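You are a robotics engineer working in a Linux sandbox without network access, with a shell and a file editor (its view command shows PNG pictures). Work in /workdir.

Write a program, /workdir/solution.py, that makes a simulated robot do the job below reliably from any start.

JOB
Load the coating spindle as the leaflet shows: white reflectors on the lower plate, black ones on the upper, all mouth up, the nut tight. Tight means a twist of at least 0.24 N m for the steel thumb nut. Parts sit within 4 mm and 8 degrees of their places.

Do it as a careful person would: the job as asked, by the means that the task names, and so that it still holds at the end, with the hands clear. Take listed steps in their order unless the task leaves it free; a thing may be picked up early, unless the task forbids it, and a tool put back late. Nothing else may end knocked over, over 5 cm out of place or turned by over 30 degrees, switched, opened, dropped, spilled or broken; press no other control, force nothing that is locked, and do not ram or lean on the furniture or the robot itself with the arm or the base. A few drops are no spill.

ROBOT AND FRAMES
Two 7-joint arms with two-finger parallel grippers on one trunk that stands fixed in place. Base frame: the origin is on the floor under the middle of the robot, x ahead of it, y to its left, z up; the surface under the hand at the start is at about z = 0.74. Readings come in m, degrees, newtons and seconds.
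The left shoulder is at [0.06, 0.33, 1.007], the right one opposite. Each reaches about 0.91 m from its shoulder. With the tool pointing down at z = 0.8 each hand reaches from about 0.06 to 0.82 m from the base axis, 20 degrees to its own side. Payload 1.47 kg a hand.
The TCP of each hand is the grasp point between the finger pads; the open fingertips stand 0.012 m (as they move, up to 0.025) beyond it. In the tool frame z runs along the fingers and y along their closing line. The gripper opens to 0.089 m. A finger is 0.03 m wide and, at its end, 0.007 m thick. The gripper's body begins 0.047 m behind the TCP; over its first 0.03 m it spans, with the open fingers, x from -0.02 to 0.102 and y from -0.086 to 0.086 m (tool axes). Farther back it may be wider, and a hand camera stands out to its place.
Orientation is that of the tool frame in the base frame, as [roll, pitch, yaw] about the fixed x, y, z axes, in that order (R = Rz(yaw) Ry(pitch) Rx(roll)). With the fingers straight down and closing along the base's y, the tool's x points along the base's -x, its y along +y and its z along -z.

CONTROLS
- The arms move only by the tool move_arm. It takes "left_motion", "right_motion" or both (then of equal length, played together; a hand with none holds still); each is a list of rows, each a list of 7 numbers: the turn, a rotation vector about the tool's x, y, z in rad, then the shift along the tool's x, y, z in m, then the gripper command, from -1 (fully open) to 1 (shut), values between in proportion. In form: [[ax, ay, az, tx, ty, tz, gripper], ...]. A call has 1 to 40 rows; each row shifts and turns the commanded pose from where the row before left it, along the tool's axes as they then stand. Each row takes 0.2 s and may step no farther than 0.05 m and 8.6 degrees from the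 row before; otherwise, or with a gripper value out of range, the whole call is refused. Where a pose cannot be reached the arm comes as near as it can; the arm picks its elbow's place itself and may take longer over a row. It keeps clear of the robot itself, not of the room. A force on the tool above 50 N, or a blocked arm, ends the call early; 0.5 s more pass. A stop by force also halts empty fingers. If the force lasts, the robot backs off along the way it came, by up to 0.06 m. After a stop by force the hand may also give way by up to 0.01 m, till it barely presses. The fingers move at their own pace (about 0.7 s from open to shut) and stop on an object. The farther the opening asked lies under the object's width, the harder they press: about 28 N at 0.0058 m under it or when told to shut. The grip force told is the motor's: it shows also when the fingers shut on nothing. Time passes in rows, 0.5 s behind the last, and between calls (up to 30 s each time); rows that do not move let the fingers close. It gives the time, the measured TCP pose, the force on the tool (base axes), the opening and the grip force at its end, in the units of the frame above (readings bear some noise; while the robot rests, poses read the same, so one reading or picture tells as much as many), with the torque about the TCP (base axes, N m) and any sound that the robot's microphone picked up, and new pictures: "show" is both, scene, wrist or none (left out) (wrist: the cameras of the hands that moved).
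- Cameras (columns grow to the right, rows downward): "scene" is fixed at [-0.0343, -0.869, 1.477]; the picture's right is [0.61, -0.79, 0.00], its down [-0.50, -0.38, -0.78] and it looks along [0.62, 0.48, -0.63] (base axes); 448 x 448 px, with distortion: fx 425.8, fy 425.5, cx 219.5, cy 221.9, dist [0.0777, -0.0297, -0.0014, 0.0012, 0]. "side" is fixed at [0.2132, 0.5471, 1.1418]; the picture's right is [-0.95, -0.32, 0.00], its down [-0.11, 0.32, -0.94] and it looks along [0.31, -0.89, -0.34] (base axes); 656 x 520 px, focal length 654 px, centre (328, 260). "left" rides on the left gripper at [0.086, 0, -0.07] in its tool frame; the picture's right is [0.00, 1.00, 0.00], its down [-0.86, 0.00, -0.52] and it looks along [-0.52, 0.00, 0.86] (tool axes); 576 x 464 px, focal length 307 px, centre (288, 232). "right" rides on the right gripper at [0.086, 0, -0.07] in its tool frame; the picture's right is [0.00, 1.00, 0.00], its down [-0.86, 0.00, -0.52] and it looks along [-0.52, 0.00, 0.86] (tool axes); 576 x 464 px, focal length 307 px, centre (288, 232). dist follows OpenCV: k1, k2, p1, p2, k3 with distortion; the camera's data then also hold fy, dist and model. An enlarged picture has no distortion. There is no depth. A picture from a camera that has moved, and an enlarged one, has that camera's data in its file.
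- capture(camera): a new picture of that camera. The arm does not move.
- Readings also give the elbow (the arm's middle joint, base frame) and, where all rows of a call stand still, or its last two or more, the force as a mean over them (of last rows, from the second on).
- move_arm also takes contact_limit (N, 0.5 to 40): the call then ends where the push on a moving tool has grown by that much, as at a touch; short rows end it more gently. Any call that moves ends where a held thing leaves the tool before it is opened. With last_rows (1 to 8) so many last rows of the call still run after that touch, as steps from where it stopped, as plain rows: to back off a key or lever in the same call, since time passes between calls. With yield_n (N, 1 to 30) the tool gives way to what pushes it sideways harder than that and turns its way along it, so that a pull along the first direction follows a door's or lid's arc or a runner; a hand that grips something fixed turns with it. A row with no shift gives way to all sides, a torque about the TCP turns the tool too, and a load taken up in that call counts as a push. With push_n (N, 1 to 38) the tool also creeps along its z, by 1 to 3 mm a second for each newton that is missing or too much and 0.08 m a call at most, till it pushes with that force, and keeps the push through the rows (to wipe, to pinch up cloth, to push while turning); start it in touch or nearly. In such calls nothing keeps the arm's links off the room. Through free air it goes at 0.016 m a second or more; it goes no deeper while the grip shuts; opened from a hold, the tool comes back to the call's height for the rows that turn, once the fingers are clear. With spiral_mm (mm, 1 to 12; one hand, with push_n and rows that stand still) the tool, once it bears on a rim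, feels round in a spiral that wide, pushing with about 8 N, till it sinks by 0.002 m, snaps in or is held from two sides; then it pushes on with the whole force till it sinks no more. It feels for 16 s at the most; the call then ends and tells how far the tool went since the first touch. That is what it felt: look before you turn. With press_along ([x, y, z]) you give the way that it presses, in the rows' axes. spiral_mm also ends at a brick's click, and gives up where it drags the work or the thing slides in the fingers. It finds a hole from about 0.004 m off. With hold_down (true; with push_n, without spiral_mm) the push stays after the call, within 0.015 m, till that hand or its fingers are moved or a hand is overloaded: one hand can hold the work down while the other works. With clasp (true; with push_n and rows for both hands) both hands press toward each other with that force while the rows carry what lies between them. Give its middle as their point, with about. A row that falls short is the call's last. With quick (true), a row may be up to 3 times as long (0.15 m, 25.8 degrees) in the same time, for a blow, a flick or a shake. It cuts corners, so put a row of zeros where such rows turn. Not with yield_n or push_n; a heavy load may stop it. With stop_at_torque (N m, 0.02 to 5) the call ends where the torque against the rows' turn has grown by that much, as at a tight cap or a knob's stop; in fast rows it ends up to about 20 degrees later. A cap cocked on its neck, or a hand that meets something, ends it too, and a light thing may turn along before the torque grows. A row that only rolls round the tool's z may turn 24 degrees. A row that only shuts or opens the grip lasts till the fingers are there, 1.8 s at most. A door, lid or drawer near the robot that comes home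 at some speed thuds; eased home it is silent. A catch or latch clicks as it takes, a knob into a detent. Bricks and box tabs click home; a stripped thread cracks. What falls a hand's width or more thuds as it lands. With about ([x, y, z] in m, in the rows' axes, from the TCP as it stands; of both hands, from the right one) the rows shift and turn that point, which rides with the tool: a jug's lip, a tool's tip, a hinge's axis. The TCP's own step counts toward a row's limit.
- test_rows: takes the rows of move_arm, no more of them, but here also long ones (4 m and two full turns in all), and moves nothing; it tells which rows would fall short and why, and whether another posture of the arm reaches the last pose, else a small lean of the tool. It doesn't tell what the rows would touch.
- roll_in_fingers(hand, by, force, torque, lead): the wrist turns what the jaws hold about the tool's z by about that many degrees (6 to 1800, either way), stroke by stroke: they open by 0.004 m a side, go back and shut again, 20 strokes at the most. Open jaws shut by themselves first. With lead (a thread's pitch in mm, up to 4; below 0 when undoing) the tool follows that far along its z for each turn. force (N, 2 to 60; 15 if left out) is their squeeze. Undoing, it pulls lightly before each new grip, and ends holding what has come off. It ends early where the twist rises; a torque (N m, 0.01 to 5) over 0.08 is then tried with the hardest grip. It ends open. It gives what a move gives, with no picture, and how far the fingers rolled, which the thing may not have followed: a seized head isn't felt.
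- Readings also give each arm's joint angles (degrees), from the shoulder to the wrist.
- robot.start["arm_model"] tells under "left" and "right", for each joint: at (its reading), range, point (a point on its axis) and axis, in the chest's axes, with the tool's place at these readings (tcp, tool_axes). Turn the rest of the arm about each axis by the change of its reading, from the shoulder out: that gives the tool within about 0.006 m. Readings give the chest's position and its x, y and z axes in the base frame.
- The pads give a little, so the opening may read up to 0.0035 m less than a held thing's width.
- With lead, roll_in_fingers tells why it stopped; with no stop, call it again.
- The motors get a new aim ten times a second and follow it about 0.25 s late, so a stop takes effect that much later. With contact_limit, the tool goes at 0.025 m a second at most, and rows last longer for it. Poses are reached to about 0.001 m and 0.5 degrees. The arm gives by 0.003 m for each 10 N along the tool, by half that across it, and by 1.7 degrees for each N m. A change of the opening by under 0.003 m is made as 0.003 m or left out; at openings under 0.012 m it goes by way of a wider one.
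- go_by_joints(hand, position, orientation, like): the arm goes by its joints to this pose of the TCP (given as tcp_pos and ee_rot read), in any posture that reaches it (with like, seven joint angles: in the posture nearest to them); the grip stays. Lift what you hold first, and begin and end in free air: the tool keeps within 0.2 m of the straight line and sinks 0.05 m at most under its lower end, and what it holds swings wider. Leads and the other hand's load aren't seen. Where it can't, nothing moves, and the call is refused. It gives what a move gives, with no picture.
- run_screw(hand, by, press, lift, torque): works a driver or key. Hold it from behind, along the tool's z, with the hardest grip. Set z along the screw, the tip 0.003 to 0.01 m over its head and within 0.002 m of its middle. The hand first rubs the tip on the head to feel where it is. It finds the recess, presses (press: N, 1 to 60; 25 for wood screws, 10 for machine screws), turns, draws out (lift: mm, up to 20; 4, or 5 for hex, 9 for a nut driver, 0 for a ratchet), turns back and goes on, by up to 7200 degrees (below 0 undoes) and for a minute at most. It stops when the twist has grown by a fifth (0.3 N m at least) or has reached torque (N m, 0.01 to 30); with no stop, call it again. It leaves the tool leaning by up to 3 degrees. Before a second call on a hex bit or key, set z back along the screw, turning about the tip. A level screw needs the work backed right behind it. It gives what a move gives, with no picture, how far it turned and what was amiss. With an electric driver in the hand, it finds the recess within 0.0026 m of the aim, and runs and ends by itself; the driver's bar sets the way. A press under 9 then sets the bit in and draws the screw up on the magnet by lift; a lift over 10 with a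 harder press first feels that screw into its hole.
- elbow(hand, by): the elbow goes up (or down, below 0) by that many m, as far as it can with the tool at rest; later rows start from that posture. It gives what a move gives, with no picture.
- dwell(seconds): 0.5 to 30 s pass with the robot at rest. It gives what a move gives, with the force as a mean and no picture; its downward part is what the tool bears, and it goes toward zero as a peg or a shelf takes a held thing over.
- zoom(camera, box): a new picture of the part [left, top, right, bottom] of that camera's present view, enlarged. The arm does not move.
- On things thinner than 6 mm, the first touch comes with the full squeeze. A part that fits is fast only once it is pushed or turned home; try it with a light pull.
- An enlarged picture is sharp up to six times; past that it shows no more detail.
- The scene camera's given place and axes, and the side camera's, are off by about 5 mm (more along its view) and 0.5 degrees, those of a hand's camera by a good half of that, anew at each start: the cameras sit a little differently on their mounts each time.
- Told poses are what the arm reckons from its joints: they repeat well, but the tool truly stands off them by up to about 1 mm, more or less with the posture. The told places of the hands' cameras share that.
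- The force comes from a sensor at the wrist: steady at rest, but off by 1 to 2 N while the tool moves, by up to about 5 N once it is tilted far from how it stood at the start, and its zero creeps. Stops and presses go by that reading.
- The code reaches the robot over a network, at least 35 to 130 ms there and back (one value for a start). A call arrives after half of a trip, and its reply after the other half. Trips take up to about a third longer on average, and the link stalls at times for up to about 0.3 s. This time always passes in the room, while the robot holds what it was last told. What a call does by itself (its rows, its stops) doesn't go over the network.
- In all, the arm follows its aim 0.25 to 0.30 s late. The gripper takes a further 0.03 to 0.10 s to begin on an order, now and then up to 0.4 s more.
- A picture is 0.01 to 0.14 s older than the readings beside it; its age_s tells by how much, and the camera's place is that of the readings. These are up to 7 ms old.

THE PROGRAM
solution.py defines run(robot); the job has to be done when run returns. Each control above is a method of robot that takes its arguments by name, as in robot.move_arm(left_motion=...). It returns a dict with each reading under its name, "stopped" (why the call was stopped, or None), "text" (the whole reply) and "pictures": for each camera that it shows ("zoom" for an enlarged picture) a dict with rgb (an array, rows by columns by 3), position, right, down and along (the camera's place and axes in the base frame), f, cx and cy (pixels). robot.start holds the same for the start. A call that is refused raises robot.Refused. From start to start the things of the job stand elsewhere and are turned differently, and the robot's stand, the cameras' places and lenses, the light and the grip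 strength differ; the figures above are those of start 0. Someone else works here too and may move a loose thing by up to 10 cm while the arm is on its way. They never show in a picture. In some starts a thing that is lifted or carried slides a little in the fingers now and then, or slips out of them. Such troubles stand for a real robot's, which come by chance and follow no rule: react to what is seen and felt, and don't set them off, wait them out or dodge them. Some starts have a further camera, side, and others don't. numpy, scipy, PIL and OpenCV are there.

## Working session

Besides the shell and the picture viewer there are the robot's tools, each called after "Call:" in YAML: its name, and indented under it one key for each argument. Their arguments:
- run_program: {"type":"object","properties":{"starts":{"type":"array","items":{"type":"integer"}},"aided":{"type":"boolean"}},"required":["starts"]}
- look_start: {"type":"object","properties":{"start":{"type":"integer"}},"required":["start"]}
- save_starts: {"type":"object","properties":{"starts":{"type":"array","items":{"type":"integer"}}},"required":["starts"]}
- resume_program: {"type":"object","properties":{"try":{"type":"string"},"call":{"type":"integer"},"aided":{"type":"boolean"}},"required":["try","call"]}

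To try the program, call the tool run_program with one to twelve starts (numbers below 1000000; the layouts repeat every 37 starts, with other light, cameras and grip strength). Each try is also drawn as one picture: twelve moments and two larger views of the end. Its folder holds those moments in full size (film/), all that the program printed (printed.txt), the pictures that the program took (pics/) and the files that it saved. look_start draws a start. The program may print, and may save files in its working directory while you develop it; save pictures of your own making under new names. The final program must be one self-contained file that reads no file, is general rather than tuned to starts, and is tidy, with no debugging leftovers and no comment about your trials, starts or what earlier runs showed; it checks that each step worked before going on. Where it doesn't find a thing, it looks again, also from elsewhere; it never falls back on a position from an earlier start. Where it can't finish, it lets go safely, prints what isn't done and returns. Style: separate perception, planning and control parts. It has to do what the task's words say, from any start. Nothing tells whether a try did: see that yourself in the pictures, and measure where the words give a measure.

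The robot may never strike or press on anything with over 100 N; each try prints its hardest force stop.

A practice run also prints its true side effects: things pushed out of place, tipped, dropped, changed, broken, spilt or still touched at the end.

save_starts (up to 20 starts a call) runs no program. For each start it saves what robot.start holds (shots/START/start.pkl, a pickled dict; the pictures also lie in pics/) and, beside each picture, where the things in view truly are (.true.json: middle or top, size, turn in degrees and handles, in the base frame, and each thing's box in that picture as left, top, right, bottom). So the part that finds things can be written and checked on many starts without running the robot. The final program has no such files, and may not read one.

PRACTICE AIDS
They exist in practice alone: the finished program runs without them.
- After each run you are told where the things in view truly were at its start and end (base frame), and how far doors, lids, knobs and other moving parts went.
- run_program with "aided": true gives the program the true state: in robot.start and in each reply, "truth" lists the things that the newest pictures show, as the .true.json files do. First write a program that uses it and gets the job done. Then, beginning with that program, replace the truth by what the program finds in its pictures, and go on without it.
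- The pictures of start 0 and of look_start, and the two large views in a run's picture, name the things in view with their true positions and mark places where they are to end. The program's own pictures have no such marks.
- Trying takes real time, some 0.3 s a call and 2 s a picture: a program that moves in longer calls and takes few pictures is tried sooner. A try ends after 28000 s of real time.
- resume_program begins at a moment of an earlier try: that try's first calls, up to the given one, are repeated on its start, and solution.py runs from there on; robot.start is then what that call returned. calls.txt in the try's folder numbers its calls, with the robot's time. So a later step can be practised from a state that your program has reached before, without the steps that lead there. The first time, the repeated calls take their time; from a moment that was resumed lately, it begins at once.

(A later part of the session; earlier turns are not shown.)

```bash
cd /workdir; wc -l src/*.py; cat src/d_plan.py
```

```text
   59 src/a2_shapes.py
  247 src/a3_parts.py
   91 src/a_geometry.py
  296 src/b2_spot.py
  119 src/b3_stray.py
  116 src/b_view.py
   53 src/c_kin.py
  379 src/d_plan.py
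  217 src/e_arm.py
  321 src/f_job.py
   51 src/z_debug.py
 1949 total


TILTS = np.array([0.0, 15, 25, 35, 44, 52, 60])
RELEASE_TILTS = np.arange(-35.0, 61, 5)
HEADINGS = np.arange(-180.0, 180, 5)
HOVER = 0.06
LINK_RADIUS = 0.06


@lru_cache(maxsize=None)
def hand_points(*openings):
    """Points all over the hand at these openings, but for its back and its inside; in the tool frame."""
    boxes, points = np.unique(np.vstack([hand_boxes(opening) for opening in openings]), axis=0), []
    for low, high in boxes:
        x, y, z = (np.linspace(a, b, int((b - a) / (9 * MM)) + 2) for a, b in zip(low, high))
        faces = (x, y, z[-1:]), (x[[0, -1]], y, z[:-1]), (x[1:-1], y[[0, -1]], z[:-1])
        points += [np.stack(np.meshgrid(*face), -1).reshape(-1, 3) for face in faces]
    points = np.vstack(points)
    inside = ((points[:, None] > boxes[:, 0] + MM / 2) & (points[:, None] < boxes[:, 1] - MM / 2)).all(2).any(1)
    return points[~inside]


def part_points(part):
    """Points on the two ends of a cylinder round the part."""
    radii, heights = np.arange(part.kind.shape.radius / MM, 0, -9), (0, part.kind.shape.height / MM)
    return part.pose.apply(np.vstack([circle(radius, z)[0][::2] for radius in radii for z in heights]) * MM)


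def way_up(pose):
    """The steepest way along the finger pads, per metre of height: open fingers come and go by it."""
    way = UP - pose.R[2, 1] * pose.R[:, 1]
    return way / way[2]


def grip_place(kind, place, heading, tilt):
    """Where the TCP stands to hold an upright part, with the fingers' lowest corner as low as it may go."""
    floor, rise = np.array(kind.grip) * MM
    sin, cos, tip = np.sin(np.radians(tilt)), np.cos(np.radians(tilt)), fingertip(kind.width)
    corner_behind = np.minimum(np.maximum(15 * cos - 10 * sin, 3) * MM, rise * cos / np.maximum(sin, 1e-6))
    ahead, up = 15 * MM * cos - tip * sin - corner_behind, floor + 15 * MM * sin + tip * cos
    return place + ahead[..., None] * toward(heading) + up[..., None] * UP


def grip_pose(kind, place, heading, tilt):
    return Frame(grip_place(kind, place, heading, tilt), tool_axes(heading, tilt))


def holding_pose(kind, in_hand, seat, like):
    """The tool's pose, turned as little as may be from a like one, that stands the held part on its seat."""
    yaw = (like @ in_hand).yaw
    if kind is PLATE:
        yaw -= wrap(yaw - seat.yaw, 90)
    return Frame(seat.p, turn("z", yaw)) @ in_hand.inverse()


def releases(kind, in_hand):
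    """For each tilt of the hand, how poor a way it is to let the part go over the table, and the TCP's height then.

    The best is one from which the part falls upright; next come those that leave it least tipped.
    """
    ups = tool_axes(0, RELEASE_TILTS)[:, 2]
    lean = np.degrees(np.arccos(np.clip(ups @ in_hand.R[:, 2], -1, 1)))
    part_depth = kind.shape.depth(lean) - ups @ in_hand.p
    height = np.maximum(part_depth, 2 * MM - (hand_points(kind.width, kind.opening) @ ups.T).min(0))
    lean = np.minimum(lean, 180 - lean) if kind.reversible else lean
    costs = [np.where(np.abs(lean - rest) < slant, 12 * rank + 4 * ((lean - rest) / slant) ** 2, np.inf)
             for rank, (rest, slant) in enumerate(kind.rests)]
    drop = (height - part_depth) / MM
    return np.min(costs, axis=0) + np.where(drop < 8, drop / 2, np.inf) + (RELEASE_TILTS / 45) ** 2, height


@lru_cache(maxsize=None)
def any_grips(kind):
    """Grips on the part's wall from above, the side and below, in the part's frame: places, axes and costs."""
    tip, grips = fingertip(kind.width), []
    wall = np.arange(kind.band[1], kind.band[2] + 0.1, 0.5)[:, None] * MM * UP
    for tilt, aside, deep in product(range(-175, 181, 5), (0, -7, 7, -11, 11), (13, 8, 4, 1, -2)):
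        R = tool_axes(0, tilt)
        pose = Frame(kind.pinch - R @ [aside * MM, 0, tip - deep * MM], R)
        x, _, z = pose.local(wall).T
        hold = np.sort(np.minimum(15 * MM - np.abs(x), tip - z))[-8] / MM
        x, y, z = pose.apply(hand_points(kind.width, kind.opening)).T / MM
        clear = not any(((np.hypot(x - cx, y - cy) < radius - 0.5) & (z > -2) & (z < top + 1.5)).any()
                        for cx, cy, radius, top in kind.columns)
        if hold > 1.5 and clear:
            grips.append((pose.p, R, 0.7 * max(7 - hold, 0) + releases(kind, pose.inverse())[0].min()))
    return [np.array(each) for each in zip(*grips)]


def upper_hull(heights):
    """The lowest profile without dips that lies on or above the heights."""
    steps, corners = np.arange(len(heights)), [0]
    while corners[-1] < steps[-1]:
        i = corners[-1]
        corners.append(i + 1 + np.argmax((heights[i + 1:] - heights[i]) / (steps[i + 1:] - i)))
    return np.interp(steps, corners, heights[corners])


@dataclass
class Transfer:
    """Takes a part with one grip from the tool's pose pick to place: to its seat, or else to the table."""
    part: Part
    pick: Frame
    place: Frame
    cost: float
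    seat: Frame = None


@dataclass
class Route:
    """Tool poses close after one another, with the arm's postures and the points that ride with the tool."""
    p: np.ndarray
    R: np.ndarray
    q: np.ndarray
    points: np.ndarray

    @property
    def top(self):
        return self.p[:, 2].max()

    def pose(self, i):
        return Frame(self.p[i], self.R[i])


class Planner:
    """Chooses grips and routes for one arm."""

    def __init__(self, kinematics):
        self.kinematics = kinematics

    def link_lift(self, scene, q):
        """How far the forearm and the wrist must rise in these postures to be clear."""
        p, R, _, joints = self.kinematics.forward(q)
        elbow, wrist, palm = joints[:, 3], joints[:, 5], p - 0.17 * R[:, :, 2]
        links = np.vstack([np.linspace(elbow, wrist, 9), np.linspace(wrist, palm, 4)]).swapaxes(0, 1)
        return np.maximum(scene.lift(links, LINK_RADIUS), scene.table + LINK_RADIUS - links[..., 2].min(1))

    def postures(self, scene, p, R):
        """The postures for these poses, whether they are reached, and how far the links must rise to be clear."""
        q, reached = self.kinematics.upright(p, R)
        off_the_trunk = np.hypot(*self.kinematics.forward(q)[3][:, 5, :2].T) > 0.22
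        return q, reached & off_the_trunk, self.link_lift(scene, q)

    def has_room(self, scene, pose, kind):
        """Whether the hand reaches the pose and has room to come there and take or leave such a part."""
        _, reached, lift = self.postures(scene, pose.p[None], pose.R[None])
        points = pose.apply(hand_points(kind.width, kind.opening))
        way = np.linspace(points, points + HOVER * way_up(pose), 8)
        return reached[0] and lift[0] < 0 and scene.lift(way, 1.5 * MM).max() < 0 and points[:, 2].min() > scene.table

    def pose_costs(self, scene, kind, p, R):
        """How awkward it is to take or leave such a part in each of these poses; infinite where it can't be."""
        q, reached, lift = self.postures(scene, p, R)
        q_above, reached_above = self.kinematics.upright(p + (HOVER + 0.02) * UP, R)
        able = np.flatnonzero(reached & reached_above & (lift < 0) & (np.abs(q - q_above).max(1) < 0.7))
        costs = np.full(len(p), np.inf)
        if len(able):
            points = p[able, None] + hand_points(kind.width, kind.opening) @ R[able].swapaxes(1, 2)
            tight = [scene.lift(points, margin * MM) > 0 for margin in (2.5, 6, 12)]
            slack = np.minimum(self.kinematics.slack(q[able]), self.kinematics.slack(q_above[able]))
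            straight_wrist = np.degrees(np.minimum(np.abs(q[able, 5]), np.abs(q_above[able, 5])))
            costs[able] = (np.where(tight[0], np.inf, 4 * tight[1] + 1.5 * tight[2]) + np.abs(q[able, 6]) / 2
                           + np.maximum(20 - slack, 0) / 5 + np.maximum(18 - straight_wrist, 0) / 3)
        for failed in scene.failed_grips:
            costs += 3 * ((np.linalg.norm(p - failed.p, axis=1) < 0.025) & ((R * failed.R).sum((1, 2)) > 2.8))
        return costs

    def grip_costs(self, scene, kind, place, turned=0.0):
        """The same for a part that stands upright at that place, for each tilt and heading."""
        tilt, heading = (grid.ravel() for grid in np.meshgrid(TILTS, HEADINGS + turned, indexing="ij"))
        costs = self.pose_costs(scene, kind, grip_place(kind, place, heading, tilt), tool_axes(heading, tilt))
        return costs.reshape(len(TILTS), len(HEADINGS))

    def transfer(self, scene, part, to, loads):
        """The best way to carry a standing part to that pose, with the hand's tilt kept; or None."""
        kind, others, keyed = part.kind, scene.changed(without=[part]), loads and part.kind is PLATE
        turned = to.yaw - part.pose.yaw if keyed else 0.0
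        picks, places = self.grip_costs(others, kind, part.pose.p), self.grip_costs(others, kind, to.p, turned)
        costs = picks[:, :, None] + places[:, None, :] + (TILTS[:, None, None] / 25) ** 2
        if keyed:
            costs[:, (HEADINGS[:, None] - HEADINGS) % 90 != 0] = np.inf
        if loads and kind is NUT:
            costs[1:] = np.inf
        for _ in range(12):
            tilt, first, last = np.unravel_index(costs.argmin(), costs.shape)
            if np.isinf(costs.min()):
                break
            pick = grip_pose(kind, part.pose.p, HEADINGS[first], TILTS[tilt])
            place = grip_pose(kind, to.p, HEADINGS[last] + turned, TILTS[tilt])
            if self.route(others, Hand(pick, kind.width, part), place):
                return Transfer(part, pick, place, costs.min(), to if loads else None)
            costs[tilt, max(first - 4, 0):first + 5, max(last - 4, 0):last + 5] += 3
        return None

    def free_spots(self, scene, part, room):
        """Places of the table well within reach and away from the spindle, nearest to the part first.

        Those that have that much room round them come before the others.
        """
        out, swing = np.meshgrid(np.arange(0.38, 0.63, 0.03), np.arange(-50, 51, 3))
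        spots = self.kinematics.shoulder + out.reshape(-1, 1) * toward(swing.ravel())
        spots[:, 2] = scene.table
        radius, others = part.kind.shape.radius, scene.changed(without=[part])
        free = (others.ground(spots, max(radius + 0.02, 0.055)) == 0) & (spots[:, 0] > 0.33 + radius)
        for place in [scene.spindle.pose.p] + scene.blocked + [stray.middle for stray in others.strays()]:
            free &= np.linalg.norm((spots - place)[:, :2], axis=1) > radius + 0.15
        costs = np.linalg.norm(spots - part.middle, axis=1) + 0.4 * (others.ground(spots, room) > 0)
        return spots[free][np.argsort(costs[free])]

    def set_aside(self, scene, part):
        """The best way to take a standing part to a place where it is easy to take again, or None."""
        for spot in self.free_spots(scene, part, 0.0)[:12]:
            move = part.distance(spot) > 0.03 and self.transfer(scene, part, Frame(spot), loads=False)
            if move:
                return move
        return None

    def way_out(self, scene, hand):
        """The best way to put down the part that the hand holds, upright if that can be; or None.

        A part that can only be laid on its side is laid with its top toward the arm, where it is easy to right.
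        """
        part, in_hand = hand.held, hand.pose.inverse() @ hand.held.pose
        costs, heights = releases(part.kind, in_hand)
        choices = [i for i in np.argsort(costs)[:4] if np.isfinite(costs[i])]
        for i, spot in product(choices, self.free_spots(scene, part, 0.085)[:32:4]):
            R = tool_axes(HEADINGS, RELEASE_TILTS[i])
            p = spot + heights[i] * UP - R @ in_hand.apply(part.kind.shape.middle) * [1, 1, 0]
            facing_away = R @ in_hand.R[:, 2] @ toward(bearing(spot - self.kinematics.shoulder))
            awkward = self.pose_costs(scene, part.kind, p, R) + 2 * facing_away * (not part.kind.reversible)
            place = Frame(p[awkward.argmin()], R[awkward.argmin()])
            if np.isfinite(awkward.min()) and self.route(scene, hand, place):
                return Transfer(part, hand.pose, place, costs[i] + awkward.min())
        return None

    def rescue(self, scene, part):
        """The best way to take a part that lies tipped or on other things, and to put it on the table; or None."""
        kind, others = part.kind, scene.changed(without=[part])
        places, axes, costs = any_grips(kind)
        spins = part.pose.R @ turn("z", np.arange(0, 360, 10))
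        p, R = (part.pose.p + places @ spins.swapaxes(1, 2)).reshape(-1, 3), (spins[:, None] @ axes).reshape(-1, 3, 3)
        slant, roll = np.degrees(np.arccos(np.clip(-R[:, 2, 2], -1, 1))), np.degrees(np.abs(R[:, 2, 1]))
        costs = np.tile(costs, len(spins)) + (slant / 45) ** 2 + (roll / 18) ** 2
        boxes = np.vstack([hand_boxes(kind.width), hand_boxes(kind.opening)])
        lowest = p[:, 2] + (R[:, 2] @ boxes.mean(1).T - np.abs(R[:, 2]) @ np.ptp(boxes, axis=1).T / 2).min(1)
        able = np.flatnonzero((slant < 62) & (roll < 35) & (lowest > scene.table + 1.4 * MM) & np.isfinite(costs))
        able = able[np.argsort(costs[able])]
        for some in np.array_split(able, len(able) // 600 + 1) if len(able) else ():
            totals = costs[some] + self.pose_costs(others, kind, p[some], R[some])
            picks = (Frame(p[some[i]], R[some[i]]) for i in np.argsort(totals)[:np.isfinite(totals).sum()])
            for pick in islice((pick for pick in picks if self.has_room(others, pick, kind)), 3):
                if move := self.way_out(others, Hand(pick, kind.width, part)):
                    return move
        return None

    def tidy_up(self, scene):
        """The transfer that rescues a stray part, or else takes the nearest part out of the way of that."""
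        strays = scene.strays()
        gaps = {part: min(part.distance(stray.middle) - part.kind.shape.radius for stray in strays)
                for part in scene.changed(without=strays).loose + scene.open_tier()}
        moves = chain((self.rescue(scene, part) for part in strays),
                      (self.set_aside(scene, part) for part in sorted(gaps, key=gaps.get) if gaps[part] < 0.12))
        return next(filter(None, moves), None)

    def next_move(self, scene):
        """The transfer that makes room, or loads the next part, or else brings such a part to a better place."""
        kind, seats = scene.open_seats()
        parts = [part for part in scene.loose if part.kind is kind]
        for moves in ((self.set_aside(scene, part) for part in self.hemmed_in(scene)),
                      (self.transfer(scene, part, seats[0], loads=True) for part in parts),
                      (self.set_aside(scene, part) for part in parts)):
            if moves := [move for move in moves if move]:
                return min(moves, key=lambda move: move.cost + 10 * move.part.distance(scene.spindle.pose.p))
        return None

    def hemmed_in(self, scene):
        """The loose parts that would be in the way of the load, or out of reach beside it when their turn comes."""
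        parts, later = [], scene
        while len(later.loaded) < len(STEPS):
            kind, seats = later.open_seats()
            if all(step[0] is not kind for step in STEPS[len(later.loaded) + 1:]):
                for part in later.loose:
                    gap = part.distance(scene.spindle.pose.p) - part.kind.shape.radius
                    if part.kind is kind and gap < 0.2:
                        costs = self.grip_costs(later.changed(without=[part]), kind, part.pose.p)
                        if gap < 0.086 or not np.isfinite(costs).any():
                            parts.append(part)
                later = later.changed(without=[part for part in later.loose if part.kind is kind])
            later = later.changed(loaded=[Part(kind, seats[0])])
        return parts

    def sighting_pose(self, scene, camera_at, entry, mark, target):
        """A pose a little behind and above the entry from which the mark shows past the held part, or None."""
        back = -toward(attitude(entry.R)[0])
        steps = sorted(((out, up) for out in np.arange(0, 0.1, 0.01) for up in (0.015, 0.03, 0.045, 0.06)),
                       key=lambda step: np.hypot(*step))
        rim = target.apply(circle(mark.points[:, 0].max() / MM + 3, mark.height / MM)[0] * MM)
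        for out, up in steps:
            camera = camera_at(entry.shifted(out * back + up * UP))
            hand = camera.hand
            if camera.shows(rim).all() and not scene.hides(rim, camera.pose.p).any():
                points = np.vstack([hand.pose.apply(hand_points(round(hand.opening, 3))), part_points(hand.held)])
                way = np.linspace(points, points - out * back, 6)
                _, reached, lift = self.postures(scene, hand.pose.p[None], hand.pose.R[None])
                if reached[0] and lift[0] < 0 and scene.lift(way, 3 * MM).max() < 0:
                    return hand.pose
        return None

    def polar(self, pose):
        """Distance and bearing from the shoulder, height, heading against that bearing, tilt and roll."""
        out, (heading, tilt, roll) = pose.p - self.kinematics.shoulder, attitude(pose.R)
        return np.array([np.hypot(*out[:2]), bearing(out), pose.p[2], wrap(heading - bearing(out)), tilt, roll])

    def tracks(self, first, last):
        """Ways from one set of polar values to another: the direct one, then detours."""
        yield [first, last]
        tilt, middle = min(first[4], last[4]), (first + last) / 2
        if abs(first[4] - last[4]) > 6:
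            tilt = np.clip(tilt, 0, 25)
        for out in (0.66, 0.55, 0.75):
            for swing in (middle[3], last[3], first[3]):
                yield [first, np.r_[out, middle[1:3], swing, tilt, 0], last]
            yield [first, np.r_[out, first[1:4], tilt, 0], np.r_[out, last[1:4], tilt, 0], last]

    def route(self, scene, hand, goal, wound=0.0):
        """Poses that lead the hand up, over all that stands in the way, and to above the goal; or None.

        wound tells which way round the last joint stands when the camera faces the robot.
        """
        first, last = self.polar(hand.pose), self.polar(goal)
        first[3] = wound + wrap(first[3] - wound)
        points = hand_points(round(hand.opening, 3))
        if hand.held:
            points = np.vstack([points, hand.pose.local(part_points(hand.held))])
        for margin in (0.02, 0.05):
            best = None
            for stops in self.tracks(first, last):
                route = self.lifted_track(scene, stops, points, margin)
                if route and (best is None or route.top < best.top - 0.01):
                    best = route
                if best and best.top < max(first[2], last[2], scene.table + 0.2 + margin) + 0.01:
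                    break
            if best:
                return best
        return None

    def lifted_track(self, scene, stops, points, margin):
        """The poses along a track, each as high as it needs to be; None if the arm can't follow them."""
        counts = np.abs(np.diff(stops, axis=0) / [0.012, 1, 0.03, 4, 4, 4]).max(1).astype(int) + 1
        track = np.vstack([np.linspace(a, b, n, endpoint=False) for a, b, n in zip(stops, stops[1:], counts)] + stops[-1:])
        p = self.kinematics.shoulder + track[:, :1] * toward(track[:, 1])
        p[:, 2], R = track[:, 2], tool_axes(track[:, 1] + track[:, 3], track[:, 4], track[:, 5])
        lift = scene.lift_over_all(p[:, None] + points @ R.swapaxes(1, 2), margin)
        for _ in range(3):
            p[:, 2] = upper_hull(p[:, 2] + np.maximum(lift, 0))
            q, reached, lift = self.postures(scene, p, R)
            lift = np.where(lift > 0, lift + 0.01, 0)
            if not lift.any():
                reached[0] = True
                route = Route(p[reached], R[reached], q[reached], points)
                return route if reached[-1] and self.can_follow(scene, route) else None
        return None

    def can_follow(self, scene, route):
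        at = 0
        while at is not None and at < len(route.q) - 1:
            at = next(self.leg_ends(scene, route, at, route.q[at]), None)
        return at is not None

    def leg_ends(self, scene, route, first, joints):
        """The poses of the route that an even move of the joints reaches with room to spare, farthest first."""
        levers = np.array([0.8, 0.8, 0.45, 0.6, 0.25, 0.25, 0.12])
        for last in np.unique(np.linspace(first + 1, len(route.q) - 1, 8).round().astype(int))[::-1]:
            count = int(np.linalg.norm(levers * (route.q[last] - joints)) / 0.015) + 3
            q = np.linspace(joints, route.q[last], count)[1:-1]
            p, R, _, _ = self.kinematics.forward(q)
            points = p[:, None] + route.points @ R.swapaxes(1, 2)
            if scene.lift_over_all(points, 0.012).max() < 0 and self.link_lift(scene, q).max() < 0.005:
                yield last
```

```bash
cd /workdir; grep -n "def \|way_up" src/e_arm.py; grep -n "def " src/a3_parts.py src/b3_stray.py; grep -n "itertools" src/a_geometry.py
```

```text
12:    def __init__(self, robot, side):
24:    def note(self, reply):
25:        def reading(name):
32:    def call(self, control, **arguments):
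42:    def hand(self, pose=None):
46:    def camera(self, pose=None):
51:    def look(self):
55:    def zoom(self, point, radius):
67:    def run_rows(self, rows, **options):
72:    def play(self, goal, step, **options):
89:    def holds(self, kind):
92:    def check_hold(self):
97:    def move(self, goal, step=0.025):
104:    def settle(self, goal):
114:    def rise(self, by):
116:        self.move(self.aim.shifted(by * (UP if self.kind else way_up(self.aim))))
118:    def descend(self, height, beyond=0.0, way=UP):
130:    def feel_for_hole(self):
136:    def go_by_joints(self, pose, posture):
152:    def travel(self, scene, goal):
174:    def order_opening(self, opening):
178:    def open_to(self, opening):
185:    def open_in_free_air(self, scene, opening):
193:    def grasp(self, part):
202:    def roll(self, by, twist):
208:    def twist(self, enough):
src/a3_parts.py:31:    def width(self):
src/a3_parts.py:35:    def opening(self):
src/a3_parts.py:40:    def pinch(self):
src/a3_parts.py:44:    def round_shape(self):
src/a3_parts.py:49:    def reversible(self):
src/a3_parts.py:101:    def middle(self):
src/a3_parts.py:104:    def distance(self, point):
src/a3_parts.py:107:    def overlaps(self, other):
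src/a3_parts.py:110:    def columns(self):
src/a3_parts.py:119:    def hides(self, points, eye):
src/a3_parts.py:126:def fingertip(opening):
src/a3_parts.py:131:def hand_boxes(opening):
src/a3_parts.py:152:    def hides(self, points, eye):
src/a3_parts.py:168:    def __init__(self, table):
src/a3_parts.py:178:    def changed(self, without=(), loaded=()):
src/a3_parts.py:184:    def remove(self, part):
src/a3_parts.py:187:    def stands_on_table(self, pose):
src/a3_parts.py:190:    def strays(self):
src/a3_parts.py:194:    def open_seats(self):
src/a3_parts.py:202:    def open_tier(self):
src/a3_parts.py:206:    def missing(self):
src/a3_parts.py:210:    def fixtures(self):
src/a3_parts.py:213:    def parts(self):
src/a3_parts.py:216:    def ground(self, points, margin, parts=None):
src/a3_parts.py:232:    def lift(self, points, margin):
src/a3_parts.py:236:    def lift_over_all(self, points, margin):
src/a3_parts.py:240:    def is_free(self, place):
src/a3_parts.py:244:    def hides(self, points, eye, parts=None, margin=0.0):
src/b3_stray.py:3:def odd_places(views, scene):
src/b3_stray.py:22:def unknown_edges(view, scene, directions=8):
src/b3_stray.py:42:def edges_from(shape, slant):
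src/b3_stray.py:46:def edge_pixels(view, shape, pose, directions):
src/b3_stray.py:56:def bearing_bonus(scene, kind, middles, under, lean):
src/b3_stray.py:64:def sweep(views, edges, scene, kind, middles):
src/b3_stray.py:86:def has_colour(view, kind, pose):
src/b3_stray.py:93:def fit_stray(views, kind, guess):
src/b3_stray.py:98:def spot_stray(views, scene, kind, places):
11:from itertools import chain, islice, product
```

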